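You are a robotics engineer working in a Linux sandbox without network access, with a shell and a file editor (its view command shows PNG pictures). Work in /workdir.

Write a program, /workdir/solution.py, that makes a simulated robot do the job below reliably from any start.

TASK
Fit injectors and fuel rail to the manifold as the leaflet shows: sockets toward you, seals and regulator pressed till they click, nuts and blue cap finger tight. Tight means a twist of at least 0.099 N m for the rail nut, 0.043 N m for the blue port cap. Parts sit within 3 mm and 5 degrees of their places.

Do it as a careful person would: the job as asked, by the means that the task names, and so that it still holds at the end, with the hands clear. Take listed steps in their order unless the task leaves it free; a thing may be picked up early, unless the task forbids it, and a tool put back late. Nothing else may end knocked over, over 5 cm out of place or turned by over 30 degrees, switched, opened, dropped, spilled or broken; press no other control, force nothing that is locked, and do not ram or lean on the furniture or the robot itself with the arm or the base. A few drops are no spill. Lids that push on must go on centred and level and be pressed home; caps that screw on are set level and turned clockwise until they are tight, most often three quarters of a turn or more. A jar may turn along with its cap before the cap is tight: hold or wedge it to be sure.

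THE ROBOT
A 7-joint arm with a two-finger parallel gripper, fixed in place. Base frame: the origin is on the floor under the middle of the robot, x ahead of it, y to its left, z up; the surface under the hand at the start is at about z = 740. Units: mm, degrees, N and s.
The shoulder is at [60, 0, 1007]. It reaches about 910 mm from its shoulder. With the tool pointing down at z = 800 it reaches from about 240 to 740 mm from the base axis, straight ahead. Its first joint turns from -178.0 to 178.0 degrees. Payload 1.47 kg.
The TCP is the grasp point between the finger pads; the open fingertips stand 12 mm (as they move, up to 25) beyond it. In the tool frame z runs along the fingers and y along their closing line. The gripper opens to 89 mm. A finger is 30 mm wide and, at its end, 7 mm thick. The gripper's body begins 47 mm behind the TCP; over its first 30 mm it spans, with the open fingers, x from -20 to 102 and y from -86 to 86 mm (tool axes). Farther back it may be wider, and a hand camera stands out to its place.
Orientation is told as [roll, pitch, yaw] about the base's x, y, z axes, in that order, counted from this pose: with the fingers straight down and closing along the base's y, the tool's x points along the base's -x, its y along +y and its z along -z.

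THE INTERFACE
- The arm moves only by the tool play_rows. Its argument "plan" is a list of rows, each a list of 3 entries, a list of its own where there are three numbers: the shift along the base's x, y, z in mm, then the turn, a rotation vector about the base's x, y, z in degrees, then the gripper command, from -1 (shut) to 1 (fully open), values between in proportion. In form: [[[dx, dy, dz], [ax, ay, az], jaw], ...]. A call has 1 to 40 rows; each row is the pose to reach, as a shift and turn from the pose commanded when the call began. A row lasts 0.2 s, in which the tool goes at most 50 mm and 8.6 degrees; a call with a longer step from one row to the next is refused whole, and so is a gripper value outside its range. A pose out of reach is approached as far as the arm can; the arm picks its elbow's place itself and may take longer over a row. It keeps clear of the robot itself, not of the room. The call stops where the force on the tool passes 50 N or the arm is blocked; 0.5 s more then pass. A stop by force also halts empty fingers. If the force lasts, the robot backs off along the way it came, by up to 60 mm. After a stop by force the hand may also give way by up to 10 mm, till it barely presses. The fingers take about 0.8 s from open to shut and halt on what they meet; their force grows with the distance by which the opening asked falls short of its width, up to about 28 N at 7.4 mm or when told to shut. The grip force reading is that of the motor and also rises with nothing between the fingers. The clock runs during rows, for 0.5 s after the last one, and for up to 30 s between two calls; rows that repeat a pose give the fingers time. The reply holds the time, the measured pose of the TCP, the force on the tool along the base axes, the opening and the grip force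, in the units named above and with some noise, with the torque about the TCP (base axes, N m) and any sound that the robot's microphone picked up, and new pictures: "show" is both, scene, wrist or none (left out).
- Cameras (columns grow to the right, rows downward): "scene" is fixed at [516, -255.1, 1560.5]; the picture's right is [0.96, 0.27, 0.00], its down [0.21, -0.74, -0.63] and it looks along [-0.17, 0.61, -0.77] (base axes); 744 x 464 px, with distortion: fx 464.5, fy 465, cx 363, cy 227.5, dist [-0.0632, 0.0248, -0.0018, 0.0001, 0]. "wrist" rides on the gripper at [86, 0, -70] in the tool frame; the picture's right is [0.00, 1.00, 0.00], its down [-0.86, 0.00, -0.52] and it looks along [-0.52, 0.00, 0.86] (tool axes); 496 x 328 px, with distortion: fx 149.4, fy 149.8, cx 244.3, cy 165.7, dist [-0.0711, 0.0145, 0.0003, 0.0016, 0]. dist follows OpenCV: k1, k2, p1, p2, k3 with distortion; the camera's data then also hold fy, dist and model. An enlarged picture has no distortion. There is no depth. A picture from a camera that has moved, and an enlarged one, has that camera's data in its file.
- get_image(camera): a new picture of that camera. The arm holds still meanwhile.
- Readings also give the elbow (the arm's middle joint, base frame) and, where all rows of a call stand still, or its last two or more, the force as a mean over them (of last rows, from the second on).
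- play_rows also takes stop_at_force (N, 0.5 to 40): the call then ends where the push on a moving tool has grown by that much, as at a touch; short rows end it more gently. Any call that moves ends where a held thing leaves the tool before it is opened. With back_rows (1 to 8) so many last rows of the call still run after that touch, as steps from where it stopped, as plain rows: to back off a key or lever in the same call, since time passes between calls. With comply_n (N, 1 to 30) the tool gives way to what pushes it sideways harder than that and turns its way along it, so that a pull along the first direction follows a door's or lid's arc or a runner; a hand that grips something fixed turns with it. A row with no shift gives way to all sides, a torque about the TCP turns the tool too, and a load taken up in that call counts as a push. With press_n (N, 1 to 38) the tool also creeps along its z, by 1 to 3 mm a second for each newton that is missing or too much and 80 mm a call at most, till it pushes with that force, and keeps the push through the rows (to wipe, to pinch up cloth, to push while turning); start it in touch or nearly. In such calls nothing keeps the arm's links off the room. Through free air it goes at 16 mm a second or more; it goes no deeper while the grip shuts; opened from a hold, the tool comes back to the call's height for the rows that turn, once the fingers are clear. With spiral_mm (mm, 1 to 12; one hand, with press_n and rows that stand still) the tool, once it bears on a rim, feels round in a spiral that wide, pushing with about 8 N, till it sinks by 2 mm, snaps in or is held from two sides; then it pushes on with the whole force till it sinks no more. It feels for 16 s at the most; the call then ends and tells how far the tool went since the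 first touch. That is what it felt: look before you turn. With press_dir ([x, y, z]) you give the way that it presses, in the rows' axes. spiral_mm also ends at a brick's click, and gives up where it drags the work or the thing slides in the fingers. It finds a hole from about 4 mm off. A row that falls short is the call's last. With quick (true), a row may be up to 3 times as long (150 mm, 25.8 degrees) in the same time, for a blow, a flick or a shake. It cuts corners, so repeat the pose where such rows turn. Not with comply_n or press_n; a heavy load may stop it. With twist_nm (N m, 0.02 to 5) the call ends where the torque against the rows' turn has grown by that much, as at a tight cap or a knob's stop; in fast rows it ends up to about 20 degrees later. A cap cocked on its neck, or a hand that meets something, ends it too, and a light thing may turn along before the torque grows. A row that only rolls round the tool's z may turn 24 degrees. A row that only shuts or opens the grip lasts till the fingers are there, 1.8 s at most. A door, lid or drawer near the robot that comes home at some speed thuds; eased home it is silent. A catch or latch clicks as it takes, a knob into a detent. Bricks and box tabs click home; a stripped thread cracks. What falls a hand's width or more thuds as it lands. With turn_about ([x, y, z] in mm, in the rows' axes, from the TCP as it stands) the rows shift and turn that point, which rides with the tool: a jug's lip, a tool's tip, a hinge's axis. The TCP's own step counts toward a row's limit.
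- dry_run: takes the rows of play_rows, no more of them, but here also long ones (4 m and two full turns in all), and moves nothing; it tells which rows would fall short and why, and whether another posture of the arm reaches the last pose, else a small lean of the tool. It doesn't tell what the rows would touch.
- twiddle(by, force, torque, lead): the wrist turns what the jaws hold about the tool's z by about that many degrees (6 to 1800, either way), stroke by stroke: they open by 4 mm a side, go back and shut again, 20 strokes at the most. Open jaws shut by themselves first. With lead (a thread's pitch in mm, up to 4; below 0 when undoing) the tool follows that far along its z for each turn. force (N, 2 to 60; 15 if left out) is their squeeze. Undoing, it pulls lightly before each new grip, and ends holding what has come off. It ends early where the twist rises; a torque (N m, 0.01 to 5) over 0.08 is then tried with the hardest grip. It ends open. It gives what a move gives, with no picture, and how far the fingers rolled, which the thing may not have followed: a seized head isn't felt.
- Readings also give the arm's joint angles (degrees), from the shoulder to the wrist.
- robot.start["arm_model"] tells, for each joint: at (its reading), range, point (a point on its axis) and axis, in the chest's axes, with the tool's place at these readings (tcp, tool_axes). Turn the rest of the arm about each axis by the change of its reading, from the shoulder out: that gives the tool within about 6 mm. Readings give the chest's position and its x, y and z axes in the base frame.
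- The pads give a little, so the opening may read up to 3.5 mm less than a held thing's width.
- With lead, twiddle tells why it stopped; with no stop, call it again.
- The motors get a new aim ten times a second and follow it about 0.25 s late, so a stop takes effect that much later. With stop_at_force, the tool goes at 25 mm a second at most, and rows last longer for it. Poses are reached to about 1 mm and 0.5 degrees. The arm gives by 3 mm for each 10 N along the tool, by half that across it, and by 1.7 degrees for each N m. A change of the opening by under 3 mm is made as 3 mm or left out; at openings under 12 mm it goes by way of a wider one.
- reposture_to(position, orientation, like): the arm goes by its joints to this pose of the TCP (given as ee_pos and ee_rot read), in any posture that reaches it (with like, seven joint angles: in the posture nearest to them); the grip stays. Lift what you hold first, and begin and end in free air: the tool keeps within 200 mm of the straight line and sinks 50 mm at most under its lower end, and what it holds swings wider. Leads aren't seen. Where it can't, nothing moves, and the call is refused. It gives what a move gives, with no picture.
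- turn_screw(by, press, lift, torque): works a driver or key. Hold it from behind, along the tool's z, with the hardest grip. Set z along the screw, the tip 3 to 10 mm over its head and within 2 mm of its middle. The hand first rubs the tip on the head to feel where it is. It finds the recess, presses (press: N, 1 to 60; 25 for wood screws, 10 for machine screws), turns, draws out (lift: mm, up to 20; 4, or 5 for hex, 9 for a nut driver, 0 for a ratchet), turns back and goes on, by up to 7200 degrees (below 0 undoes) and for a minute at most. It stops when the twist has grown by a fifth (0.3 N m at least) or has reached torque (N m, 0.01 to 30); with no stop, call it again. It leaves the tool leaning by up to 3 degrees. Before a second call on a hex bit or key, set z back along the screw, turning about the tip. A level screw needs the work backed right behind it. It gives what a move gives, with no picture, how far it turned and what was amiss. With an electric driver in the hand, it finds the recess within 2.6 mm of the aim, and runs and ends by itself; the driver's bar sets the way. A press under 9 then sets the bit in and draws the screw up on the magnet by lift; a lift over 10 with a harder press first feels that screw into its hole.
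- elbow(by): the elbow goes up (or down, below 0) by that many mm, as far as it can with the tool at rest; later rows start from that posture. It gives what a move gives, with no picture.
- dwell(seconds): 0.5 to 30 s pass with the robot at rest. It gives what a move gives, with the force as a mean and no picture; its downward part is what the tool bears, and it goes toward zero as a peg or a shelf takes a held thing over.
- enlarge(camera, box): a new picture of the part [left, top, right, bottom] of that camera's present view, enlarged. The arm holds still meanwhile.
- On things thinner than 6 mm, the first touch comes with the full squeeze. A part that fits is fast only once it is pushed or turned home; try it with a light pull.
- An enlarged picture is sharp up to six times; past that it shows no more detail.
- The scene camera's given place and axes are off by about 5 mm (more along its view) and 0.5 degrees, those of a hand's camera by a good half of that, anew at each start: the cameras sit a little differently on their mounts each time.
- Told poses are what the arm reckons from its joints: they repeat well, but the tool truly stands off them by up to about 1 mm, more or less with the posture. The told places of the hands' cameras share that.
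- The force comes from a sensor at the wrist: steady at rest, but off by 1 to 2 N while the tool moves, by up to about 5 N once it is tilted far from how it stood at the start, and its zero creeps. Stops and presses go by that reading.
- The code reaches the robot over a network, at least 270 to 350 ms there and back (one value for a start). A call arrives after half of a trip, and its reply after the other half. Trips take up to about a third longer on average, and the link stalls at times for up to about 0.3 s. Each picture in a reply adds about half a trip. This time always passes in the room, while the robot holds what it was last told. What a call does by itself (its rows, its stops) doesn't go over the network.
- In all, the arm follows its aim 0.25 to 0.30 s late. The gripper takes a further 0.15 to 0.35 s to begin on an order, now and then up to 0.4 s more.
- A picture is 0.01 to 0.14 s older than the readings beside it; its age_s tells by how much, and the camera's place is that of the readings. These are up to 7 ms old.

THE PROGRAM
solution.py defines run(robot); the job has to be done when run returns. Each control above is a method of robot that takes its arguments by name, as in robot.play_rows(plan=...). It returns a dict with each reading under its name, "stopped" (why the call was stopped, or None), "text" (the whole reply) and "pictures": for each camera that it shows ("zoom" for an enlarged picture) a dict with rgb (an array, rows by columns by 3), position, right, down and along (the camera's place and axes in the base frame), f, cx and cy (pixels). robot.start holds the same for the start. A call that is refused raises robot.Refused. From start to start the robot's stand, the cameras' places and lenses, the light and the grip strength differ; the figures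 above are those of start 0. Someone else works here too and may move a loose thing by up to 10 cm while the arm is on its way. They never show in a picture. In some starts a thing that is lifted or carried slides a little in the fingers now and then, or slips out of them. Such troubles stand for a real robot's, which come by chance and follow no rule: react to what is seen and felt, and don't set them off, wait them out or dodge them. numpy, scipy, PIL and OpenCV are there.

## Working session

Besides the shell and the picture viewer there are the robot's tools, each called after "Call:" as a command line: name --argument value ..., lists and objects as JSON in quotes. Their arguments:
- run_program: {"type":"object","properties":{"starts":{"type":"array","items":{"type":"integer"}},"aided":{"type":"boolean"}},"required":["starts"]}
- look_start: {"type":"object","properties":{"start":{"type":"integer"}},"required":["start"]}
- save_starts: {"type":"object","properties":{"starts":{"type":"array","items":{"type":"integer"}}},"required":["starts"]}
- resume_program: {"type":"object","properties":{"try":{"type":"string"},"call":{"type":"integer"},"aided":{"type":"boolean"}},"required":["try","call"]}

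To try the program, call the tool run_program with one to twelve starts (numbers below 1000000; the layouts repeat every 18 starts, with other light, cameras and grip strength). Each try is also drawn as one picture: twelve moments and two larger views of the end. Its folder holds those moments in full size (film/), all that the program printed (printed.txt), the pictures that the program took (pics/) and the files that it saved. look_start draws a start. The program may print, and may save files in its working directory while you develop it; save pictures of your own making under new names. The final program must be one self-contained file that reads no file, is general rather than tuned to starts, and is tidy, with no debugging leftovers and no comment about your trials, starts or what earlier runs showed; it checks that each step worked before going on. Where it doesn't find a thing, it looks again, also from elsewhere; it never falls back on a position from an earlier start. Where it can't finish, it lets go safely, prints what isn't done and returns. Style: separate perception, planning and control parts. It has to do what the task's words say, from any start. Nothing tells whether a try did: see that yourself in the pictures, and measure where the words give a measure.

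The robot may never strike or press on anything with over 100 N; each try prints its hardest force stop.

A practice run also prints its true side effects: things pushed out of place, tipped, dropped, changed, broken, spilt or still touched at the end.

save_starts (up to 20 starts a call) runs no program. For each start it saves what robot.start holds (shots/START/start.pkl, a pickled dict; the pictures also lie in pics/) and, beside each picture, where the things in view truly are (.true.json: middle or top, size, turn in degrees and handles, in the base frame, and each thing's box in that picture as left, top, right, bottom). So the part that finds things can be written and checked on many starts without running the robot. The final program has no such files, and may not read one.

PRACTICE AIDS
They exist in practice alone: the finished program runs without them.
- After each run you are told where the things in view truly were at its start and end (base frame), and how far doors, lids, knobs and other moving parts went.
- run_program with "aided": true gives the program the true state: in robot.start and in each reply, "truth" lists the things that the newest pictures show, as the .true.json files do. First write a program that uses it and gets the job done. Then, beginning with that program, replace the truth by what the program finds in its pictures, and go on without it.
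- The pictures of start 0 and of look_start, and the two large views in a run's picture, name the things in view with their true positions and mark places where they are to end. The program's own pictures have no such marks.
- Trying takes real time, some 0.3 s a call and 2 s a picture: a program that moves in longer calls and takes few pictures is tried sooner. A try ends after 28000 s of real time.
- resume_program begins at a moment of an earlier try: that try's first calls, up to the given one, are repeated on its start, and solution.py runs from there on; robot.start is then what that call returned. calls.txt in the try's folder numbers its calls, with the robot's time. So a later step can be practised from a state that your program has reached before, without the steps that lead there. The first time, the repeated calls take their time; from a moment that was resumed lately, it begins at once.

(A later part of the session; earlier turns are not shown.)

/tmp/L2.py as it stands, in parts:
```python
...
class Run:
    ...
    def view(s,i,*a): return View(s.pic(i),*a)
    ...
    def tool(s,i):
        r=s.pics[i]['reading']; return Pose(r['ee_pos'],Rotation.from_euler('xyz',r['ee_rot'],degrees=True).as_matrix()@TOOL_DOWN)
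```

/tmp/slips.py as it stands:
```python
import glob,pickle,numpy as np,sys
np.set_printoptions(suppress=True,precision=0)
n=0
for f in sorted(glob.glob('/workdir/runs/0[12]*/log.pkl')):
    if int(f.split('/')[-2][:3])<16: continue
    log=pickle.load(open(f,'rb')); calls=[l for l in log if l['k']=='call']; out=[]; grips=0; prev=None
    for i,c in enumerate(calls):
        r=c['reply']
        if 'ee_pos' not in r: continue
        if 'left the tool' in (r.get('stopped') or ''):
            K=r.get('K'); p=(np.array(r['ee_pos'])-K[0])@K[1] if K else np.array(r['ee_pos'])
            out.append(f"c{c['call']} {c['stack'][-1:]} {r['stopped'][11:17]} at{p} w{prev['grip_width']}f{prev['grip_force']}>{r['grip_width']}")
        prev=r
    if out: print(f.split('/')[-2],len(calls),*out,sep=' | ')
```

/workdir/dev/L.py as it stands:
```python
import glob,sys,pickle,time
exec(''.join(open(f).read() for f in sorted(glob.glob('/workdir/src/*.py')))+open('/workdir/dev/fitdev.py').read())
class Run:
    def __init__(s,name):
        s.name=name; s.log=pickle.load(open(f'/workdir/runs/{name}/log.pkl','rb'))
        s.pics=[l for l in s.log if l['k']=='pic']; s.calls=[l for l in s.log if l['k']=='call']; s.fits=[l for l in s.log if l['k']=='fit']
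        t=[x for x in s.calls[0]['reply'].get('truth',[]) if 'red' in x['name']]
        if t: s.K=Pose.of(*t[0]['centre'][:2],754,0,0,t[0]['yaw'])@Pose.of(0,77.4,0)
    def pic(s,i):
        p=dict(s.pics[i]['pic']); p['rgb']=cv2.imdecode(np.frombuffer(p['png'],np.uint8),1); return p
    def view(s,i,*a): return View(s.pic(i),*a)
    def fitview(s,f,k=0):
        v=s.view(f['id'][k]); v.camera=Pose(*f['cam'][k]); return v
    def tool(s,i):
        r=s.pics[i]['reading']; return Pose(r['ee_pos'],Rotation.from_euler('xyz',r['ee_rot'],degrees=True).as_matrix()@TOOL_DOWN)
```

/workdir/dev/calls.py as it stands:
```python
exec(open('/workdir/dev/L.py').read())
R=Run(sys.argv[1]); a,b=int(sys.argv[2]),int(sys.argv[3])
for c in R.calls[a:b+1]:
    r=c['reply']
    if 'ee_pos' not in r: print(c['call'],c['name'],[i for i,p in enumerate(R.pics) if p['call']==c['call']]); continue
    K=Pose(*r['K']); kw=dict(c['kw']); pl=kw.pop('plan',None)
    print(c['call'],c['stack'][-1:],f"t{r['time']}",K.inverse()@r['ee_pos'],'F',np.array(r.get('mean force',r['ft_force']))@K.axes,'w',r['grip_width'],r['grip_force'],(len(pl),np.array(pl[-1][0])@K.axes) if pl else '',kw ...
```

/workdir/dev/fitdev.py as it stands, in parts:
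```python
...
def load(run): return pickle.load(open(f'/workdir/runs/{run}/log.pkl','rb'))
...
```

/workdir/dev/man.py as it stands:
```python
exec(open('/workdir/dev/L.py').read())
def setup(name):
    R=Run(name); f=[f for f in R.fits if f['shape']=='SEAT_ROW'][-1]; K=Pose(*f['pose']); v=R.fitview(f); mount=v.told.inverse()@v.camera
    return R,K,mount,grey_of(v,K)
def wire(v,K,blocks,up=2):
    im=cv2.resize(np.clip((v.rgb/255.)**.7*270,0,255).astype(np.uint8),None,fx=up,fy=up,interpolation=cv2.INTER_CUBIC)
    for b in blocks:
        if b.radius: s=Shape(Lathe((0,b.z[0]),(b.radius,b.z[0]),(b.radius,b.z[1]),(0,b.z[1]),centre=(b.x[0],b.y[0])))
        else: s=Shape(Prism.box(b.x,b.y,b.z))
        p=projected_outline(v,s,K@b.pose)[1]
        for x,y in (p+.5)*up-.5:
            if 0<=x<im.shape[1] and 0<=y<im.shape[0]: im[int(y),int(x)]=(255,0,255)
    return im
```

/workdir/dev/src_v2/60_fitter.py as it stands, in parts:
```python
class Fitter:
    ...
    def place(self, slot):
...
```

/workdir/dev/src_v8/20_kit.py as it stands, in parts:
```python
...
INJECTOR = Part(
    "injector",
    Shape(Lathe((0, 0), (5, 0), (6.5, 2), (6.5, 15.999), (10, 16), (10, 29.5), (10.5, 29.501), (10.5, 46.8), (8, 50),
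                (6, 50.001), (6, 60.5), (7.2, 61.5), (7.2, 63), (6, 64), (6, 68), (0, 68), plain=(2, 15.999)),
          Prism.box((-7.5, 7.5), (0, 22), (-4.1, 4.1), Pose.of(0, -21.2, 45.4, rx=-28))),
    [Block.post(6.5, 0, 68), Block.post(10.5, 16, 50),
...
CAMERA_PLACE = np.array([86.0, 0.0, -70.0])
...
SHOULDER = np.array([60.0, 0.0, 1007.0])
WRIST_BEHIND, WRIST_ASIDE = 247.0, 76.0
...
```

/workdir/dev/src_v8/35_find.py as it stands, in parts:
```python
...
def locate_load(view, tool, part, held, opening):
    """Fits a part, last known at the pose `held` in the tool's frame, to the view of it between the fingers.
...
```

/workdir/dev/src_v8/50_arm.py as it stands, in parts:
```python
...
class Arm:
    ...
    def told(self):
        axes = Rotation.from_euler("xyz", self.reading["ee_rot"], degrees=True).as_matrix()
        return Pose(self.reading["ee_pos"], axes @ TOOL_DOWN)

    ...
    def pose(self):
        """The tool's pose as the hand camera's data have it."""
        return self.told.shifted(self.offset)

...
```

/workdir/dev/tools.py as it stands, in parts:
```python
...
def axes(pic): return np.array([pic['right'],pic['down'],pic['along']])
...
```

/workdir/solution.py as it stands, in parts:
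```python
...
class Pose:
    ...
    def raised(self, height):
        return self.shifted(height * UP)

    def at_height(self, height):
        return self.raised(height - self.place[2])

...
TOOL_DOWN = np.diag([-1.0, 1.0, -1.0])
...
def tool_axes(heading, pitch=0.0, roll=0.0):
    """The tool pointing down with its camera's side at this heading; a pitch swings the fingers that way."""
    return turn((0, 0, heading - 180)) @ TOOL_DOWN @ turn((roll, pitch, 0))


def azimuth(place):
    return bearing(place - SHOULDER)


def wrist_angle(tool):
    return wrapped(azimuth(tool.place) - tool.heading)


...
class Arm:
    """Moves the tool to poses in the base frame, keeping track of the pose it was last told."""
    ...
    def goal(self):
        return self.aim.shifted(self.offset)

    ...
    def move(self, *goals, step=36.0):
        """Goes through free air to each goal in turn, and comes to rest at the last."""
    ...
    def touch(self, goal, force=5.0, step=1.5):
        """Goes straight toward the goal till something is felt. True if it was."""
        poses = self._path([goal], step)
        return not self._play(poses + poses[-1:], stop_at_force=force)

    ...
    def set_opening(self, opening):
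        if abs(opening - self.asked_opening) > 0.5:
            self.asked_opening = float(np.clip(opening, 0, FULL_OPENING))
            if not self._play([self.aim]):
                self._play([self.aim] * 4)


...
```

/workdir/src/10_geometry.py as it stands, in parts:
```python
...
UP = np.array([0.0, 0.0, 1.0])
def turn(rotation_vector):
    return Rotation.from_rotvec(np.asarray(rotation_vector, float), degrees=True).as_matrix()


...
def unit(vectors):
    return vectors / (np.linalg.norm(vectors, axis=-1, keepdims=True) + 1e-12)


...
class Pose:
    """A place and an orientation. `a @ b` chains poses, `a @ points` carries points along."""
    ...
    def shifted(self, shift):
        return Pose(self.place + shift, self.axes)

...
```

```bash
cd /workdir; python dev/calls.py 029_start24 379 418 | cut -c1-230
```

```text
379 enlarge [106]
380 ['grasp'] t910.4 [-125.92   -2.36  175.99] F [-0.37 -0.11  0.32] w 26.0 0.2 (1, array([0., 0., 0.]))   
381 ['grasp'] t913.5 [-126.28   -0.11  161.79] F [-0.48 -0.12  0.4 ] w 26.0 0.1 (11, array([ -0.42,   2.29, -15.09]))   
382 ['grasp'] t915.8 [-126.83   -0.49  134.79] F [-0.54 -0.16  0.4 ] w 26.0 0.3 (7, array([ -0.09,  -0.02, -26.26])) {'stop_at_force': 5.0}  
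383 ['grasp'] t917.4 [-126.83   -0.49  135.09] F [-0.46 -0.13  0.56] w 13.6 27.8 (1, array([0., 0., 0.]))   
384 ['grasp'] t918.9 [-126.89    0.23  155.69] F [-0.54 -0.16  0.4 ] w 0.0 22.6 (5, array([ 0.,  0., 20.])) {'stop_at_force': 15.0} stopped in row 5: the held thing left the too 
385 ['grasp'] t920.7 [-126.89    0.23  155.79] F [-0.37 -0.17  0.11] w 26.0 0.0 (1, array([0., 0., 0.]))   
386 ['empty_hand'] t922.0 [-126.89    0.23  155.79] F [-0.4  -0.19  0.15] w 26.0 0.2 (2, array([0., 0., 0.]))   
387 ['patch_views'] t926.5 [228.93 -61.2  259.89] F [-0.27 -0.26  0.44] w 26.0 0.1 (18, array([356.09, -60.86, 104.48]))   
388 enlarge [107]
389 ['patch_views'] t930.4 [ -0.41 -60.53 260.29] F [-0.63  0.19  0.1 ] w 26.0 0.2 (12, array([-229.8 ,    0.55,    0.38]))   
390 enlarge [108]
391 ['patch_views'] t934.3 [-230.43  -61.07  260.49] F [-0.69  0.04  0.54] w 26.0 0.1 (12, array([-230.22,   -0.29,   -0.1 ]))   
392 enlarge [109]
393 ['patch_views'] t967.5 [-330.55  -90.82  259.89] F [-0.66 -0.1   0.32] w 26.0 0.2 (8, array([-99.81, -29.64,  -0.19]))   
394 enlarge [110]
395 enlarge [111]
396 ['patch_views'] t972.5 [ -0.65 -90.64 260.39] F [-0.29 -0.1   0.11] w 26.0 0.0 (15, array([330.09,  -0.1 ,   0.09]))   
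397 enlarge [112]
398 ['patch_views'] t977.0 [329.33 -90.73 260.19] F [-0.41  0.17  0.42] w 26.0 0.1 (15, array([329.65,  -0.03,   0.29]))   
399 enlarge [113]
400 ['patch_views'] t995.2 [198.77  -0.46 260.49] F [-0.55  0.03  0.24] w 26.0 0.1 (17, array([-130.01,   90.03,   -0.41]))   
401 enlarge [114]
402 enlarge [115]
403 ['patch_views'] t1001.5 [-131.63  -16.91  260.79] F [-0.5  -0.07  0.2 ] w 26.0 0.2 (21, array([-330.61,  -16.26,    0.32]))   
404 ['patch_views'] t1003.9 [-201.49  -20.27  260.59] F [-0.47 -0.01  0.41] w 26.0 0.1 (7, array([-69.6 ,  -3.42,   0.07]))   
405 enlarge [116]
406 enlarge [117]
407 ['measure_slot'] t1037.1 [-126.51  -86.26  124.99] F [-0.54  0.03  0.34] w 26.0 0.0 (17, array([  74.6 ,  -66.03, -135.91]))   
408 enlarge [118]
409 ['measure_slot'] t1040.2 [-126.52   -0.55  161.09] F [-0.45 -0.06  0.11] w 26.0 0.1 (8, array([-0.48, 85.72, 36.75]))   
410 enlarge [119]
411 ['measure_slot'] t1044.1 [-187.78  -61.13  124.49] F [-0.44 -0.05  0.19] w 26.0 0.0 (11, array([-60.79, -60.87, -37.09]))   
412 enlarge [120]
413 ['measure_slot'] t1047.2 [-125.64    2.5   128.49] F [-0.06  0.87  5.1 ] w 26.7 0.6 (8, array([60.94, 61.07,  0.1 ]))   ['heard: pop']
414 ['measure_slot'] t1049.1 [-126.31    1.28  128.19] F [0.26 0.89 9.5 ] w 27.6 15.4 (2, array([-1.15, -2.79, -4.04]))   
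415 ['empty_hand'] t1050.5 [-126.4     1.33  128.19] F [0.49 0.84 9.6 ] w 27.6 15.3 (2, array([0., 0., 0.]))   
416 ['patch_views'] t1051.8 [-128.32   -3.21  180.19] F [-0.46 -0.43 -0.3 ] w 26.4 0.2 (6, array([  0.  ,   0.  , 152.26]))  stopped in row 3: the held thing left the too 
417 ['patch_views'] t1054.0 [  0.27 -70.49 279.99] F [-0.36 -0.03 -0.1 ] w 26.0 0.1  {'position': [449.8963843066687, 337.4731519134498, 1032.5056467571235], 'orientation': [0.0, 0.0, -151.1977985463568], 'like': [40.8776862994344
418 ['patch_views'] t1055.3 [ -1.13 -69.72 279.89] F [-0.67  0.03 -0.2 ] w 26.0 0.1 (2, array([-1.06,  0.2 ,  0.46]))   
```

```bash
cd /workdir; python - <<'EOF'
exec(open('/workdir/dev/L.py').read())
R=Run('029_start21')
for c in R.calls[420:440]+R.calls[490:501]:
    r=c['reply']
    if 'ee_pos' in r: print(c['call'],c['name'][:6],np.array(r['ee_pos']).round(),np.array(r['ee_rot']).round(),np.round(r['joint angles']).astype(int),np.round(r['elbow']),[l for l in r['text'].split('\n') if not re.match(r'time|ee_|ft_|mean|torque|grip_|joint|elbow|chest',l)])
print([ (j['range']) for j in R.calls[0]['reply']['arm_model']['joints']] if 'joints' in R.calls[0]['reply']['arm_model'] else R.calls[0]['reply']['arm_model'])
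for c in R.calls[328:336]:
    r=c['reply']
    if 'ee_pos' in r: print(c['call'],[l for l in r['text'].split('\n') if not re.match(r'time|ee_|ft_|mean|torque|grip_|joint|elbow|chest',l)])
EOF
tail -22 runs/029_start21/calls.txt | head -14; grep -n "refus" runs/029_start21/calls.txt | head -5
```

```text
420 play_r [571. 211. 932.] [   0.    0. -151.] [ 13  18  11 101  -4  62  -4] [ 192.   40. 1271.] []
422 play_r [202. 372. 859.] [   0.    0. -151.] [ 35  -5  34 141   4  43  37] [  58.   35. 1303.] []
424 play_r [278. 414. 858.] [   0.    0. -151.] [ 32   9  31 126  -7  46  38] [ 123.   71. 1289.] []
426 play_r [278. 414. 858.] [   0.    0. -151.] [ 32   9  31 126  -7  46  38] [ 123.   71. 1289.] []
427 play_r [278. 417. 862.] [   0.   50. -110.] [  45    1   18  142  158   13 -163] [  86.   49. 1300.] []
428 play_r [277. 417. 772.] [   0.   50. -110.] [  62   15   -1  143  166   29 -173] [ 120.  113. 1276.] []
429 play_r [277. 417. 771.] [   0.   50. -110.] [  62   15   -1  142  166   28 -173] [ 120.  113. 1276.] []
430 play_r [277. 417. 792.] [   0.   50. -110.] [  66   12   -5  143  164   25 -170] [ 108.  100. 1283.] []
431 play_r [ 277.  416. 1034.] [   0.   50. -110.] [ 128  -28  -46  133  117  -28 -126] [ 155.  -59. 1283.] []
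432 play_r [ 422.  308. 1034.] [  -4.    8. -147.] [ 175  -50  -90   79  127  -88 -136] [ 287.   34. 1196.] ['out of reach, approached as far as the arm can: row 10 (row 10: joint 1 at its end (1 is at the shoulder); short by 10.0 mm and 3.0 degrees)']
433 play_r [ 423.  307. 1036.] [  -5.    8. -147.] [ 175  -50  -90   79  127  -88 -136] [ 287.   33. 1197.] ['out of reach, approached as far as the arm can: row 1 (row 1: joint 1 at its end (1 is at the shoulder); short by 15.0 mm and 5.0 degrees)']
435 play_r [ 423.  307. 1036.] [  -5.    8. -147.] [ 175  -50  -90   79  127  -88 -136] [ 287.   33. 1197.] []
436 play_r [ 423.  306. 1034.] [  -5.    8. -147.] [ 175  -50  -90   79  127  -88 -136] [ 287.   33. 1197.] []
437 play_r [ 424.  306. 1034.] [  -4.    8. -147.] [ 175  -52  -88   79  125  -90 -135] [ 292.   33. 1191.] ['out of reach, approached as far as the arm can: row 3 (row 3: joint 1 at its end (1 is at the shoulder); short by 15.0 mm and 5.0 degrees)']
438 play_r [ 426.  305. 1035.] [  -4.    8. -148.] [ 175  -53  -86   79  123  -91 -134] [ 296.   33. 1186.] ['out of reach, approached as far as the arm can: row 1 (row 1: joint 1 at its end (1 is at the shoulder); short by 14.0 mm and 5.0 degrees)']
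490 play_r [ 438.  284. 1034.] [  -3.    6. -151.] [ 175  -55  -86   76  122  -95 -134] [ 301.   32. 1179.] []
491 play_r [ 438.  284. 1034.] [  -3.    6. -151.] [ 175  -55  -86   76  122  -95 -134] [ 301.   32. 1179.] []
492 play_r [ 438.  283. 1034.] [  -3.    5. -151.] [ 175  -54  -87   76  123  -95 -134] [ 299.   33. 1181.] ['out of reach, approached as far as the arm can: row 3 (row 3: joint 1, 6 at its end (1 is at the shoulder); short by 12.0 mm and 6.0 degrees)']
493 play_r [ 438.  283. 1034.] [  -3.    5. -151.] [ 175  -54  -87   76  123  -95 -134] [ 299.   33. 1181.] ['out of reach, approached as far as the arm can: row 1 (row 1: joint 1, 6 at its end (1 is at the shoulder); short by 13.0 mm and 6.0 degrees)']
494 play_r [438. 283. 834.] [  -3.    5. -151.] [ 170  -61 -101  100  115  -70 -125] [ 327.    6. 1139.] []
495 play_r [438. 282. 824.] [  -3.    5. -151.] [ 170  -62 -102  101  114  -69 -124] [ 329.    6. 1135.] ["stopped in row 4: the force on the tool changed by as much as was asked; the commanded pose now lies on the row's line, as far along as the tool got"]
496 play_r [438. 282. 824.] [  -3.    5. -151.] [ 170  -62 -102  101  114  -69 -124] [ 329.    6. 1135.] []
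497 play_r [ 438.  282. 1034.] [  -3.    5. -151.] [ 175  -52  -90   76  126  -93 -136] [ 294.   33. 1188.] ['heard: thud']
498 repost [ 449.  288. 1034.] [   0.    0. -151.] [ 51   1 -15 105   0  74   8] [ 106.   35. 1299.] []
499 play_r [ 449.  289. 1035.] [   0.    0. -151.] [ 51   1 -15 105   0  74   8] [ 105.   35. 1299.] []
500 play_r [ 449.  289. 1035.] [   0.    0. -151.] [ 51   1 -15 105   0  74   8] [ 105.   35. 1299.] []
{'at': [59.66, -22.73, -0.22, 124.42, -0.06, 78.29, -120.51], 'range': [[-175.0, 175.0], [-116.0, 118.0], [-175.0, 175.0], [-3.0, 181.0], [-175.0, 175.0], [-95.0, 178.0], [-175.0, 175.0]], 'point': [[60.0, 0.0, 0.0], [60.0, 0.0, 0.0], [2.8, -97.7, 270.3], [27.5, -56.0, 290.5], [205.9, 246.4, 297.0], [205.9, 246.4, 297.0], [244.5, 311.9, 200.0]], 'axis': [[0.0, 0.0, 1.0], [-0.8631, 0.5051, 0.0], [-0.1951, -0.3334, 0.9224], [-0.8612, 0.5082, 0.0015], [0.4974, 0.8435, -0.2027], [-0.8613, 0.508, 0.0006], [-0.0003, 0.0006, -1.0]], 'slides': [False, False, False, False, False, False, False], 'tcp': [244.4, 312.0, 50.2], 'tool_axes': [[-1.0, 0.0004, 0.0003], [0.0004, 1.0, 0.0006], [-0.0003, 0.0006, -1.0]]}
328 []
329 []
331 []
332 []
334 []
335 []
479 1089.2 s enlarge
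480 1091.3 s play_rows
481 1092.8 s play_rows
482 1094.6 s play_rows
483 1095.7 s play_rows
484 1096.0 s enlarge
485 1098.0 s play_rows
486 1099.5 s play_rows
487 1101.2 s play_rows
488 1102.2 s play_rows
489 1102.5 s enlarge
490 1104.7 s play_rows
491 1106.2 s play_rows
492 1108.1 s play_rows
```

```bash
cd /workdir; python dev/slips.py 02 2>&1 | cut -c1-200 | head -30; cat dev/slips.py; sed -n 428,440p runs/029_start21/calls.txt | cut -c1-200
```

```text
exec(open('/workdir/dev/L.py').read())
import os
for d in sorted(glob.glob('/workdir/runs/%s_start*'%sys.argv[1])):
    if not os.path.exists(d+'/trace.txt'): continue
    L=[l for l in open(d+'/trace.txt')]
    hits=[int(re.match(r'\[(\d+)',l)[1]) for l in L if '!!' in l and 'left the tool' in l]
    if not hits: continue
    R=Run(os.path.basename(d))
    for h in hits:
        c=R.calls[h]; r=c['reply']; K=Pose(*r['K']); p=[x for x in R.calls[:h] if 'ee_pos' in x['reply']]
        g=[l for l in L if 'grasp' in l and '->' in l and int(re.match(r'\[(\d+)',l)[1])<=h][-1:]
        print(os.path.basename(d),h,c['stack'][-3:],(K.inverse()@p[-1]['reply']['ee_pos']).round(),'->',(K.inverse()@r['ee_pos']).round(),r['stopped'][:17],len(c['kw']['plan']),'w',p[-1]['reply']['grip_width'],g[0].split()[3][:5] if g else '',re.match(r'\[(\d+)',g[0])[1] if g else '')
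428 1018.0 s play_rows
429 1019.5 s play_rows
430 1021.4 s play_rows
431 1024.0 s play_rows
432 1027.2 s play_rows
433 1028.2 s play_rows
434 1028.5 s enlarge
435 1030.8 s play_rows
436 1032.1 s play_rows
437 1033.8 s play_rows
438 1034.9 s play_rows
439 1035.3 s enlarge
440 1037.4 s play_rows
```

```bash
cd /workdir; cat > dev/t20.py <<'EOF'
exec(open('/workdir/dev/man.py').read())
R,K,mount,grey=setup('029_start21')
ims=[]
for i in (86,92,93,97):
    v=R.view(i,mount,grey); tool=R.tool(i); tool=tool.shifted(v.told.place-tool@CAMERA_PLACE); w=R.pics[i]['reading']['grip_width']
    held=Pose((0,0,60.25),turn((0,0,90))@turn((180,0,0)))
    if i==86: print(R.pics[i]['stack'])
    out=[]
    for dz in range(-12,40,6):
        s=locate_load(v,tool,INJECTOR,held.shifted((0,0,dz)),w); out.append(f'{dz}:{s.pose.place[2]:.0f}/{s.support:.2f}/{s.evidence:.0f}')
    print(i,w,held.heading,' '.join(out)); ims.append(v.rgb)
cv2.imwrite('v/m.png',np.vstack([np.hstack(ims[:2]),np.hstack(ims[2:])])[...,::-1])
EOF
python dev/t20.py
```

```text
['inspect', 'examine']
86 32.8 89.99999999999999 -12:42/0.00/0 -6:48/0.00/0 0:54/0.00/0 6:60/0.00/0 12:66/0.00/0 18:72/0.00/0 24:78/0.00/0 30:84/0.00/0 36:90/0.00/0
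92 13.6 89.99999999999999 -12:50/0.23/-17 -6:49/0.26/-7 0:66/0.24/-16 6:72/0.29/2 12:80/0.52/101 18:80/0.53/104 24:79/0.26/-12 30:94/0.29/4 36:95/0.38/41
93 13.6 89.99999999999999 -12:51/0.23/-17 -6:55/0.24/-19 0:56/0.18/-37 6:72/0.41/50 12:73/0.43/55 18:73/0.43/54 24:79/0.32/16 30:93/0.37/42 36:94/0.38/43
97 13.6 89.99999999999999 -12:54/0.25/-11 -6:55/0.32/8 0:66/0.27/-5 6:69/0.41/47 12:69/0.40/44 18:72/0.32/14 24:89/0.39/50 30:89/0.40/53 36:88/0.40/52
```

View /workdir/v/m.png

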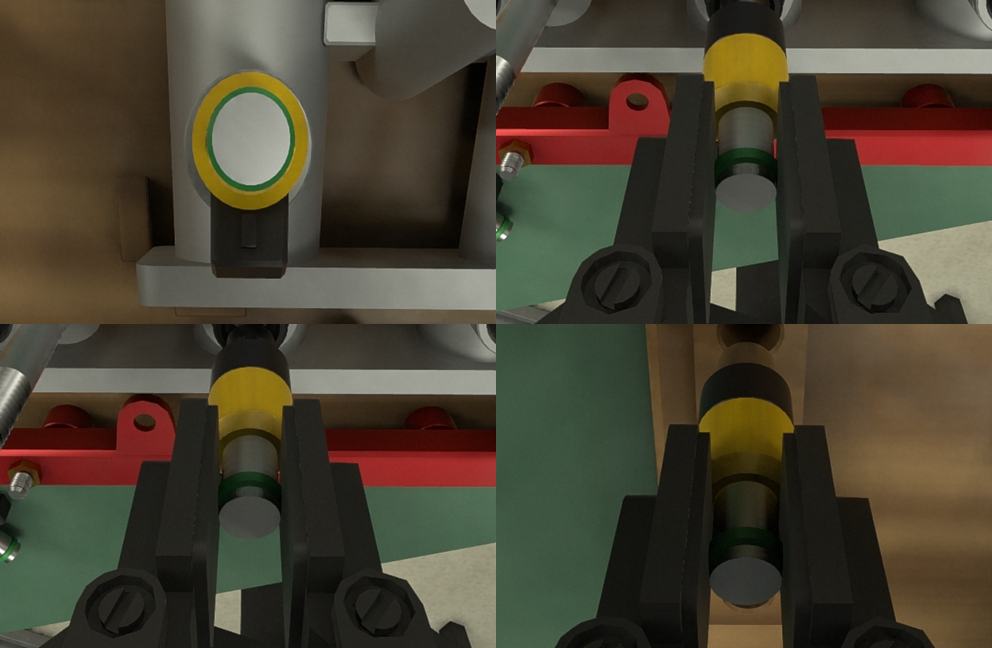

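```bash
cd /workdir; cat > dev/x10.py <<'EOF'

def run(robot):
    arm=Arm(robot)
    T=[t for t in robot.start['truth'] if 'yellow' in t['name']]
    T=min(T,key=lambda t:np.linalg.norm(t['centre'][:2]))
    def J(): return np.round(arm.reading['joint angles']).astype(int)
    def P(p,rot): return Pose(p,Rotation.from_euler('xyz',rot,degrees=True).as_matrix()@TOOL_DOWN)
    def go(*g):
        try: arm.move(*g); print(' move ok',J())
        except Mishap as m: print(' move',m,J())
    def rep(goal,like='nominal'):
        angles=Rotation.from_matrix(goal.axes@TOOL_DOWN).as_euler('xyz',degrees=True)
        kw=dict(like=[azimuth(goal.place),0,0,100,0,80,wrist_angle(goal)]) if like=='nominal' else {}
        try:
            arm.reading=robot.reposture_to(position=goal.place.tolist(),orientation=angles.tolist(),**kw); arm.aim=arm.told
            print(' REP ok',goal.place,like,J(),arm.reading['stopped'],arm.opening); return True
        except robot.Refused as e: print(' REP refused',goal.place,like,str(e)[:400]); return False
    look=P((449,288,1034),(0,0,-151))
    def contort(high):
        rep(look); go(P((278,414,1000),(0,0,-151)),P((278,414,900),(0,0,-151)),P((278,414,858),(0,0,-151)))
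        go(P((278,417,862),(0,50,-110))); go(P((277,417,830),(0,50,-110))); go(P((277,417,high),(0,50,-110)))
    def trials():
        for high in (1034,880):
            print('high',high); contort(high)
            here=arm.told
            (rep(look) or rep(look,None) or rep(look.raised(100)) or rep(P(here.place,(0,0,-151))) or rep(here) or
             rep(P(here.place+(0,0,100),(0,0,-151))) or rep(P((520,330,1000),(0,0,-151))))
            if abs(J()[4])>60:
                print('back the way'); go(P((277,417,862),(0,50,-110))); go(P((278,414,862),(0,0,-151))); go(look)
    rep(look); arm.set_opening(20)
    print('EMPTY'); trials()
    tool=Pose(np.array(T['centre'][:2]+[817.])+turn((0,0,T['yaw']))@(0,6,0),tool_axes(T['yaw']+90))
    arm.set_opening(33); go(tool.at_height(1000),tool.raised(60)); arm.touch(tool,step=5.); arm.set_opening(0); go(tool.at_height(1000)); print('held',arm.opening)
    print('LOADED'); trials()
EOF
cat src/*.py dev/x10.py > solution.py; python -m py_compile solution.py; python - <<'EOF'
import pickle
d=pickle.load(open('/workdir/runs/029_start21/log.pkl','rb'))
print([ (t['name'],t['centre'],t.get('yaw')) for t in d[0]['reply']['truth'] if 'yellow' in t['name']])
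EOF
```

```text
[('yellow injector', [333.0, 525.0, 790.0], -61.0), ('yellow injector', [377.0, 549.0, 790.0], -61.0), ('yellow injector', [421.0, 574.0, 790.0], -61.0), ('yellow injector', [465.0, 598.0, 790.0], -61.0)]
```

Call:
run_program --starts '[21]' --aided true

```text
start 21: the program ran to its end; ended at 82 s after 31 calls; force stops 0; side effects: yellow injector is still touched; picture: runs/030_start21/film.png
truly, at the start (base frame, mm): yellow injector middle [333.0, 525.0, 790.0], turned -61.0 degrees; yellow injector middle [377.0, 549.0, 790.0], turned -61.0 degrees; yellow injector middle [421.0, 574.0, 790.0], turned -61.0 degrees; yellow injector middle [465.0, 598.0, 790.0], turned -61.0 degrees; rail spacer middle [654.0, 166.0, 769.0], turned -61.0 degrees; rail spacer middle [697.0, 190.0, 769.0], turned -61.0 degrees; red fuel rail middle [442.0, 283.0, 777.0], turned -61.0 degrees; black injector seal middle [367.0, 479.0, 760.0], turned -61.0 degrees; black injector seal middle [411.0, 503.0, 760.0], turned -61.0 degrees; black injector seal middle [454.0, 527.0, 760.0], turned -61.0 degrees; black injector seal middle [498.0, 551.0, 760.0], turned -61.0 degrees; rail nut middle [567.0, 116.0, 759.0], turned -61.0 degrees; rail nut middle [611.0, 140.0, 759.0], turned -61.0 degrees; pressure regulator middle [703.0, 128.0, 780.0], turned -61.0 degrees; blue port cap middle [622.0, 88.0, 761.0], turned -61.0 degrees; inlet manifold middle [537.0, 336.0, 830.0], turned -61.0 degrees
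truly, at the end (base frame, mm): yellow injector middle [445.0, 286.0, 1007.0], turned -61.0 degrees; yellow injector middle [377.0, 549.0, 790.0], turned -61.0 degrees; yellow injector middle [421.0, 574.0, 790.0], turned -61.0 degrees; yellow injector middle [465.0, 598.0, 790.0], turned -61.0 degrees; rail spacer middle [654.0, 166.0, 769.0], turned -61.0 degrees; rail spacer middle [697.0, 190.0, 769.0], turned -61.0 degrees; red fuel rail middle [442.0, 283.0, 777.0], turned -61.0 degrees; black injector seal middle [367.0, 479.0, 760.0], turned -61.0 degrees; black injector seal middle [411.0, 503.0, 760.0], turned -61.0 degrees; black injector seal middle [454.0, 527.0, 760.0], turned -61.0 degrees; black injector seal middle [498.0, 551.0, 760.0], turned -61.0 degrees; rail nut middle [567.0, 116.0, 759.0], turned -61.0 degrees; rail nut middle [611.0, 140.0, 759.0], turned -61.0 degrees; pressure regulator middle [703.0, 128.0, 780.0], turned -61.0 degrees; blue port cap middle [622.0, 88.0, 761.0], turned -61.0 degrees; inlet manifold middle [537.0, 336.0, 830.0], turned -61.0 degrees
 REP ok [ 449.  288. 1034.] nominal [ 36   1   0 104   0  75   8] None 88.8
EMPTY
high 1034
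 REP ok [ 449.  288. 1034.] nominal [ 36   1   0 104   0  74   7] None 20.0
 move ok [ 47   8  15 126  -3  46  36]
 move ok [  54    0    9  142  157   13 -162]
 move ok [  54    5    8  142  162   18 -169]
 move ok [ 132  -30  -48  133  114  -29 -124]
 REP ok [ 449.  288. 1034.] nominal [ 45   1  -9 105   0  74   7] None 20.0
high 880
 REP ok [ 449.  288. 1034.] nominal [ 45   1  -9 105   0  74   7] None 20.0
 move ok [ 55   8   7 126  -1  46  34]
 move ok [  61    1    2  142  157   13 -162]
 move ok [  61    5    1  142  162   18 -168]
 move ok [  61   -2    3  142  153   11 -157]
 REP ok [ 449.  288. 1034.] nominal [ 55   1 -18 105   0  74   7] None 20.0
 move ok [68 29 -7 92  4 59 31]
 move ok [66 25 -5 79  2 77 32]
held 20.3
LOADED
high 1034
 REP ok [ 449.  288. 1034.] nominal [ 39   1  -2 105   0  74   8] None 20.3
 move ok [ 50   8  12 127  -2  45  35]
 move ok [  55    0    8  142  156   13 -161]
 move ok [  55    5    7  142  161   18 -168]
 move ok [ 58 -26  10 151  53   7 -51]
 REP ok [ 449.  288. 1034.] nominal [ 35   1   2 105   0  74   7] None 20.3
high 880
 REP ok [ 449.  288. 1034.] nominal [ 35   1   2 105   0  74   8] None 20.3
 move ok [ 46   8  16 126  -3  46  35]
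 move ok [  53    1   10  142  157   13 -162]
 move ok [  52    5   10  142  162   18 -169]
 move ok [  53   -2   11  141  153   10 -157]
 REP ok [ 449.  288. 1034.] nominal [ 38   1  -1 105   0  74   8] None 20.3
```

```bash
cd /workdir; python - <<'EOF'
s=open('/workdir/dev/x10.py').read()
i=s.index("    def contort(high):"); j=s.index("    rep(look); arm.set_opening(20)")
s=s[:i]+'''    def into(p,rot,like):
        try: arm.reading=robot.reposture_to(position=p,orientation=rot,like=like); arm.aim=arm.told; print(' into',J())
        except robot.Refused as e: print(' into refused',str(e)[:400])
    def escape():
        here=arm.told
        (rep(look) or rep(look,None) or rep(look.raised(100)) or rep(P(here.place,(0,0,-151))) or rep(here) or
         rep(P(here.place+(0,0,100),(0,0,-151))) or rep(P((520,330,1000),(0,0,-151))) or rep(P((400,0,1100),(0,0,-151))))
    def trials():
        into([277,416,1034],[0,50,-110],[128,-28,-46,133,117,-28,-126]); escape()
        into([438,283,1034],[-3,5,-151],[175,-54,-87,76,123,-95,-134]); escape()
        rep(look); into([277,417,880],[0,50,-110],[66,12,-5,143,164,25,-170]); go(P((277,417,1034),(0,50,-110))); escape()
        rep(look); into([277,417,880],[0,50,-110],[66,12,-5,143,164,25,-170]); go(P((277,417,1034),(0,50,-110))); go(look); escape()
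'''+s[j:]
s=s.replace("print('EMPTY'); trials()","")
open('/workdir/dev/x10.py','w').write(s)
EOF
cat src/*.py dev/x10.py > solution.py; python -m py_compile solution.py
```

```text
(no output)
```

Call:
run_program --starts '[21]' --aided true

```text
start 21: the program ran to its end; ended at 40 s after 20 calls; force stops 0; side effects: yellow injector is still touched; picture: runs/031_start21/film.png
truly, at the start (base frame, mm): yellow injector middle [333.0, 525.0, 790.0], turned -61.0 degrees; yellow injector middle [377.0, 549.0, 790.0], turned -61.0 degrees; yellow injector middle [421.0, 574.0, 790.0], turned -61.0 degrees; yellow injector middle [465.0, 598.0, 790.0], turned -61.0 degrees; rail spacer middle [654.0, 166.0, 769.0], turned -61.0 degrees; rail spacer middle [697.0, 190.0, 769.0], turned -61.0 degrees; red fuel rail middle [442.0, 283.0, 777.0], turned -61.0 degrees; black injector seal middle [367.0, 479.0, 760.0], turned -61.0 degrees; black injector seal middle [411.0, 503.0, 760.0], turned -61.0 degrees; black injector seal middle [454.0, 527.0, 760.0], turned -61.0 degrees; black injector seal middle [498.0, 551.0, 760.0], turned -61.0 degrees; rail nut middle [567.0, 116.0, 759.0], turned -61.0 degrees; rail nut middle [611.0, 140.0, 759.0], turned -61.0 degrees; pressure regulator middle [703.0, 128.0, 780.0], turned -61.0 degrees; blue port cap middle [622.0, 88.0, 761.0], turned -61.0 degrees; inlet manifold middle [537.0, 336.0, 830.0], turned -61.0 degrees
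truly, at the end (base frame, mm): yellow injector middle [445.0, 286.0, 1007.0], turned -61.0 degrees; yellow injector middle [377.0, 549.0, 790.0], turned -61.0 degrees; yellow injector middle [421.0, 574.0, 790.0], turned -61.0 degrees; yellow injector middle [465.0, 598.0, 790.0], turned -61.0 degrees; rail spacer middle [654.0, 166.0, 769.0], turned -61.0 degrees; rail spacer middle [697.0, 190.0, 769.0], turned -61.0 degrees; red fuel rail middle [442.0, 283.0, 777.0], turned -61.0 degrees; black injector seal middle [367.0, 479.0, 760.0], turned -61.0 degrees; black injector seal middle [411.0, 503.0, 760.0], turned -61.0 degrees; black injector seal middle [454.0, 527.0, 760.0], turned -61.0 degrees; black injector seal middle [498.0, 551.0, 760.0], turned -61.0 degrees; rail nut middle [567.0, 116.0, 759.0], turned -61.0 degrees; rail nut middle [611.0, 140.0, 759.0], turned -61.0 degrees; pressure regulator middle [703.0, 128.0, 780.0], turned -61.0 degrees; blue port cap middle [622.0, 88.0, 761.0], turned -61.0 degrees; inlet manifold middle [537.0, 336.0, 830.0], turned -61.0 degrees
 REP ok [ 449.  288. 1034.] nominal [ 36   1   0 105   0  74   7] None 88.8
 move ok [53 30 12 92 -7 59 38]
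 move ok [52 25 13 79 -6 77 36]
held 20.3
LOADED
 into refused it found no way there; nothing moved
 REP ok [ 449.  288. 1034.] nominal [ 32   1   5 105   0  74   8] None 20.3
 into refused it found no way there; nothing moved
 REP ok [ 449.  288. 1034.] nominal [ 32   1   5 105   0  74   8] None 20.3
 REP ok [ 449.  288. 1034.] nominal [ 32   1   5 105   0  74   8] None 20.3
 into refused it found no way there; nothing moved
 move ok [ 67 -26   0 153  38   4 -40]
 REP ok [ 449.  288. 1034.] nominal [ 38   1  -1 105   0  74   8] None 20.3
 REP ok [ 449.  288. 1034.] nominal [ 38   1  -1 105   0  74   8] None 20.3
 into refused it found no way there; nothing moved
 move ok [ 69 -26  -2 153  36   3 -38]
 move ok [ 31   1   6 105   0  74   8]
 REP ok [ 449.  288. 1034.] nominal [ 31   1   6 105   0  74   8] None 20.3
```

```bash
cd /workdir; cat > dev/t21.py <<'EOF'
exec(open('/workdir/dev/L.py').read())
import os
def bend(tool):
    along=tool.axes[:,2]; out=tool.place-WRIST_BEHIND*along-SHOULDER
    w=out-WRIST_ASIDE*unit(out-(out@along)*along); d=np.linalg.norm(w)
    dip=np.arccos(np.clip((351**2+d*d-298**2)/(2*351*d),-1,1))-np.arcsin(w[2]/d)+np.radians(13)
    n=-np.sin(dip)*unit(w*(1,1,0))-np.cos(dip)*UP
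    return np.degrees(np.arcsin(along@n))
rows=[]
if not os.path.exists('/tmp/joints.pkl'):
    for d in sorted(glob.glob('/workdir/runs/02[2579]_*')+glob.glob('/workdir/runs/028_*')):
        R=Run(os.path.basename(d))
        rows+=[(R.name,c['call'],c['stack'][-1:],c['reply']['ee_pos'],c['reply']['ee_rot'],c['reply']['joint angles']) for c in R.calls if 'ee_pos' in c['reply']]
    pickle.dump(rows,open('/tmp/joints.pkl','wb'))
rows=pickle.load(open('/tmp/joints.pkl','rb'))
B=np.array([bend(Pose(r[3],Rotation.from_euler('xyz',r[4],degrees=True).as_matrix()@TOOL_DOWN)) for r in rows]); J=np.array([r[5] for r in rows])
true=np.degrees(np.arcsin(np.sin(np.radians(J[:,5]))*np.cos(np.radians(J[:,4]))))
ok=abs(J[:,2])<25
print('err',np.percentile((B-true)[ok],[1,25,50,75,99]))
for lo,hi in((-90,-20),(-20,-10),(-10,0),(0,5),(5,10),(10,15),(15,20),(20,30),(30,90)):
    m=(B>=lo)&(B<hi); print(lo,hi,m.sum(),'J5>90:',(abs(J[m,4])>90).sum(),'J3>70:',(abs(J[m,2])>70).sum(),Counter(rows[i][2][0] if rows[i][2] else '' for i in np.flatnonzero(m)).most_common(4))
prev=None
for i,r in enumerate(rows):
    bad=abs(J[i,4])>90 or abs(J[i,2])>70
    if bad and not prev: print(r[0],r[1],r[2],f'bend {B[i-1]:.0f}->{B[i]:.0f}',J[i-1].round().astype(int),J[i].round().astype(int))
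    prev=bad
EOF
python dev/t21.py | cut -c1-200
```

```text
err [-1.59 -0.28 -0.21 -0.02  4.18]
-90 -20 43 J5>90: 17 J3>70: 12 [('grasp', 23), ('', 7), ('lower', 7), ('put_down', 4)]
-20 -10 7 J5>90: 5 J3>70: 1 [('grasp', 4), ('lower', 2), ('put_down', 1)]
-10 0 29 J5>90: 11 J3>70: 0 [('lower', 13), ('grasp', 10), ('put_down', 6)]
0 5 66 J5>90: 60 J3>70: 55 [('lower', 40), ('empty_hand', 11), ('stand_clear', 6), ('put_down', 5)]
5 10 11 J5>90: 1 J3>70: 0 [('', 5), ('put_down', 4), ('lower', 1), ('grasp', 1)]
10 15 18 J5>90: 0 J3>70: 0 [('grasp', 8), ('lower', 6), ('put_down', 3), ('empty_hand', 1)]
15 20 28 J5>90: 4 J3>70: 0 [('', 10), ('lower', 9), ('grasp', 4), ('put_down', 3)]
20 30 210 J5>90: 2 J3>70: 5 [('lower', 101), ('grasp', 56), ('put_down', 22), ('', 18)]
30 90 15916 J5>90: 85 J3>70: 170 [('lower', 2814), ('examine', 2777), ('patch_views', 2147), ('grasp', 2043)]
022_start5 177 ['examine'] bend 86->46 [  45 -104  -40  181  -40  103   51] [125 -59 -92 117 -62  75  29]
022_start5 197 [] bend 70->70 [115 -53 -68 114 -48  92  29] [143 -39 -74 112 -38  83  50]
022_start7 171 ['examine'] bend 86->42 [  31 -106  -41  181  -41  105   40] [ 90 -66 -79 137 -66  79  18]
022_start7 187 ['pick_up'] bend 54->43 [118 -54 -66 140 -50  76  52] [125 -71 -75 143 -67  83 -29]
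022_start7 199 [] bend 70->70 [117 -45 -59 125 -37  84  43] [164 -17 -88 108 -18  73  52]
022_start8 45 [] bend 47->-69 [ 18 -13  -3 145   0  47   0] [  63  -52  -73  171 -156   32  110]
022_start8 49 [] bend 47->26 [ 77 -25 -60 144 -27  52  21] [ 73 -85 -95 150 -38  47 -69]
022_start8 65 [] bend 47->37 [ 76 -24 -59 144 -26  52  21] [ 76 -30 -81 145  20  48  68]
022_start8 69 [] bend 47->71 [ 82 -29 -64 143 -32  55  25] [ 119  -78  -91  105  -31  104 -107]
025_start39 774 ['grasp'] bend 45->-37 [ 38   7  -6 128   1  46   2] [  36   -3  -16  153  123   40 -152]
025_start39 789 ['grasp'] bend -4->-10 [ -10   20    2  124   89   52 -137] [  -8   31    0  122   96   53 -148]
025_start40 200 ['lower'] bend 40->-44 [ 31  22  27 120 -15  41 -74] [ 107  -71 -107  146   14  -38  -87]
025_start42 233 ['lower'] bend -10->-12 [ 85  29 -15 117 -90  23 127] [ 85  31 -15 116 -92  23 131]
025_start43 128 ['grasp'] bend 46->-41 [ 29  11  35 125  -9  46 -34] [-48 -21 111 163 -13 -42  28]
027_start44 271 ['patch_views'] bend 73->70 [ 16 -36 -28 137 -17  76  13] [ 29 -19 -84 109 -20  74 -32]
027_start44 453 ['patch_views'] bend 73->70 [  7 -34 -21 138 -12  75   8] [  8  -2 -71 110  -2  71 -46]
027_start45 487 ['examine'] bend 67->46 [ 66  25 -53  96  21  70 -21] [ 83  23 -71 125  28  51  41]
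027_start45 767 ['patch_views'] bend 73->75 [ 46  21 -63  94  19  76 -49] [ 64  36 -75  88  34  83  49]
027_start46 478 ['examine'] bend 49->44 [ 25  30  57 111 -31  56  68] [ -6  27  83 130 -35  52  11]
027_start47 501 ['patch_views'] bend 70->72 [-22 -17  51 119  14  72  -6] [ -5  15  74 103 -15  74  44]
027_start47 767 ['patch_views'] bend 71->72 [ 60   5 -69 107   5  72 -40] [ 76  16 -73 102  16  74  60]
027_start48 602 ['patch_views'] bend 70->76 [-25 -14  68 114  13  72   9] [-63 -33 116  83  30  82  24]
027_start49 575 ['lower'] bend 19->18 [ -44   50   50  114   35   44 -125] [ 83  63  22  82 100 -82 -35]
027_start50 330 ['grasp'] bend -7->-13 [110  18 -18 128 -89  46 139] [110  34 -18 123 -95  44 152]
027_start50 402 ['patch_views'] bend 71->72 [ 60   4 -69 107   4  71 -39] [ 76  16 -73 102  16  74  61]
027_start50 575 ['grasp'] bend 52->-18 [ 88  21 -32 109  14  53  20] [126  16 -72 150 -32 -18  43]
027_start50 605 ['examine'] bend 56->58 [106 -21 -60 133 -21  60  30] [107  17 -73 116  18  61  -3]
027_start50 753 ['grasp'] bend 27->31 [ -8   9  68 150 -18  28  16] [-16  -3  80 150   6  31  -1]
027_start51 433 ['grasp'] bend 51->-43 [ 48  28  45 107 -24  54  75] [  60   13   33  136 -136   36  148]
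027_start51 476 ['grasp'] bend 46->-35 [ 59  11  25 124  -6  46  60] [  56    2   28  141  141   15 -151]
027_start51 692 ['lower'] bend 46->3 [ 60  41 -55 106  56  70  39] [ 78  36  33 118 -94  74 144]
027_start51 814 ['measure_slot'] bend 76->63 [ 27  32  61  82 -28  82  59] [-12  14  75 113 -15  64  41]
028_start54 284 ['lower'] bend 87->-5 [ 57  60  44  68 -35  97  12] [ 72  31  32 126 -98  69 147]
028_start54 348 ['patch_views'] bend 70->71 [ -5 -23  38 127  15  72  -3] [ -4   3  72 108  -3  71  40]
028_start54 958 ['measure_slot'] bend 61->62 [ 89 -31 -54 134 -27  68  20] [116  -8 -86 118  -9  63   5]
028_start56 282 ['put_down'] bend -1->4 [-19  57  69 136   1   9 -86] [-24  52  77 137   3  14 -82]
028_start57 793 ['patch_views'] bend 73->75 [ 54  21 -65  96  20  76 -44] [ 67  38 -75  85  37  85  53]
028_start58 341 ['patch_views'] bend 71->72 [ 59   4 -68 108   4  71 -39] [ 76  16 -72 102  16  74  60]
029_start18 450 ['lower'] bend 48->-4 [-17  31  25 107   8  51  66] [  51   42   55  126 -106   82  143]
029_start21 427 ['grasp'] bend 45->-39 [ 32   9  31 126  -7  46  38] [  45    1   18  142  158   13 -163]
029_start25 461 ['patch_views'] bend 70->71 [ -9 -25  41 127  17  73  -5] [-12   5  81 108  -6  72  43]
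```

```bash
cd /workdir; cat dev/t12.py; echo; cat dev/t11.py | head -40
```

```text
# plan the whole normal job in every layout
exec(open('/workdir/dev/man.py').read())
def tray(K):
    T=[(INJECTOR,-264,-49+50*i,2) for i in range(4)]+[(SEAL,-207,-49+50*i,0) for i in range(4)]+[(NUT,207,-49,0),(NUT,207,1,0),(SPACER,205,50,0),(SPACER,205,100,0),(CAP,258,-15,0),(REGULATOR,262,75,2),(RAIL,0,-90.7,0)]
    return [Thing(p,K@Pose.of(x,y,z)) for p,x,y,z in T]
if __name__=='__main__':
  seen=[]
  for n in range(18):
    S=pickle.load(open(f'/workdir/shots/{n}/start.pkl','rb'))
    import json
    T=[json.load(open(f)) for f in glob.glob(f'/workdir/shots/{n}/**/*scene*.true.json',recursive=True)][0]
    T=T if isinstance(T,list) else T.get('things',T)
    t=[x for x in T if 'red' in x['name']][0]
    K=Pose.of(*t['centre'][:2],754,0,0,t['yaw'])@Pose.of(0,78.8,0)
    if any(np.linalg.norm(K.place-k.place)<3 for k in seen): continue
    seen.append(K); B=Bench(K); B.loose=tray(K); msg=f'{n} {K.place.round()} {K.heading:.0f}:'; t0=time.time()
    for slot in SLOTS:
        th=B.choose(slot.part); g=B.plan_grip(th,isinstance(slot.fastening,Thread))
        if not g: msg+=f' [{slot.name} NO GRIP]'; B.loose.remove(th); B.fitted[slot]=Thing(slot.part,K@Pose(slot.home),slot); continue
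        load=th.held_by(g.tool); B.loose.remove(th)
        gap=gaps_between(B.blocks(fixtures=[b for b in FIXTURES if b not in GROUND]),g.tool@hand_points(g.opening)).min()
        try:
            rest=B.plan_setting((K@Pose(slot.home)).raised(slot.rest),load,g.opening); tool=rest@load.pose.inverse()
            gap2=gaps_between(B.blocks(),tool@hand_points(g.opening)).min()
            B.fitted[slot]=Thing(slot.part,rest,slot)
            msg+=f' {slot.name[:3]} p{np.degrees(np.arcsin(g.tool.axes[2,0])):.0f} h{wrapped(g.tool.heading-K.heading):.0f}>{wrapped(tool.heading-K.heading):.0f} g{gap:.0f}/{gap2:.0f}{"" if in_reach(tool) else " FAR"};'
            if isinstance(slot.fastening,Snap): B.plan_press(B.fitted[slot],slot.fastening)
        except Mishap as e: msg+=f' [{e}]'
    print(msg,'%.0fs'%(time.time()-t0),flush=True)

# plan rescues for the measured census poses
exec(open('/workdir/dev/man.py').read())
import os
P={'yellow':INJECTOR,'seal':SEAL,'spacer':SPACER,'nut':NUT,'regul':REGULATOR,'cap':CAP}
if not os.path.exists('/tmp/poses.pkl'):
    out=[]
    for n in (5,8,9,10,13,15):
        R,K,mount,grey=setup(f'022_start{n}'); blocked=screen_of([b.carried(K) for b in FIXTURES],1.5)
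        for l in R.log:
            if l['k']!='thing' or l['first']+1>=len(R.pics) or 'red' in l['truth']['name']: continue
            x=l['truth']; key=[k for k in P if k in x['name']][0]; part=P[key]; vs=[R.view(l['first']+i,mount,grey) for i in(0,1)]
            c0=K@(R.K.inverse()@np.array(x['centre'],float)-(0,1.4,0))
            s=measure(vs,part,identify(vs[0],part,Pose(c0+(0,0,part.width/4 if x['tilt']>5 else part.face_height-part.top/2),K.axes),K,blocked,10)[:3],blocked,False)
            if s: out.append((n,l['first'],key,(K.place,K.axes),(s.pose.place,s.pose.axes)))
    pickle.dump(out,open('/tmp/poses.pkl','wb'))
def tray(K):
    T=[(INJECTOR,-264,-49+50*i,2) for i in range(4)]+[(SEAL,-207,-49+50*i,0) for i in range(4)]+[(NUT,207,-49,0),(NUT,207,1,0),(SPACER,205,50,0),(SPACER,205,100,0),(CAP,258,-15,0),(REGULATOR,262,75,2),(RAIL,0,-90.7,0)]
    return [Thing(p,K@Pose.of(x,y,z)) for p,x,y,z in T]
ORDER=[SEAL,INJECTOR,SPACER,RAIL,NUT,REGULATOR,CAP]
for n,first,key,K,pose in pickle.load(open('/tmp/poses.pkl','rb')):
    K=Pose(*K); th=Thing(P[key],Pose(*pose)); B=Bench(K); i=ORDER.index(th.part)
    rest=[t for t in tray(K) if ORDER.index(t.part)>=i]; rest.remove(min((t for t in rest if t.part is th.part),key=lambda t:np.linalg.norm(t.pose.place[:2])))
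    rest=[t for t in rest if t.part is not th.part]
    if len(sys.argv)>1 and f"{n}:{first}" not in sys.argv: continue
    B.loose=rest+[th]; B.fitted={s:Thing(s.part,K@Pose(s.home),s) for s in SLOTS if ORDER.index(s.part)<i}
    msg=f"{n}:{first} {key[:4]} {(K.inverse()@th.middle).round()} l{th.pose.lean:.0f}"; t=time.time()
    try:
        for _ in range(4):
            g=B.plan_grip(th,th.part in(NUT,CAP))
            if g: msg+=' => GRIP'; break
            g,rest=B.plan_rescue(th); rel=rest@th.held_by(g.tool).pose.inverse()
            pit=lambda t:np.degrees(np.arcsin(t.axes[2,0]))
            msg+=f" | p{pit(g.tool):.0f} w{g.width:.0f}>p{pit(rel):.0f} l{rest.lean:.0f} at{(K.inverse()@Thing(th.part,rest).middle).round()}"
            l=min(rest.lean,180-rest.lean) if th.part.flips else rest.lean
            th.pose=rest if l>50 else Pose.of(*rest.place[:2],K.place[2],rz=rest.heading)
            th.pose=th.pose.raised(K.place[2]-th.skin[:,2].min())
    except Mishap as e: msg+=' FAIL '+str(e)
    print(msg,'%.0fs'%(time.time()-t),flush=True)
```

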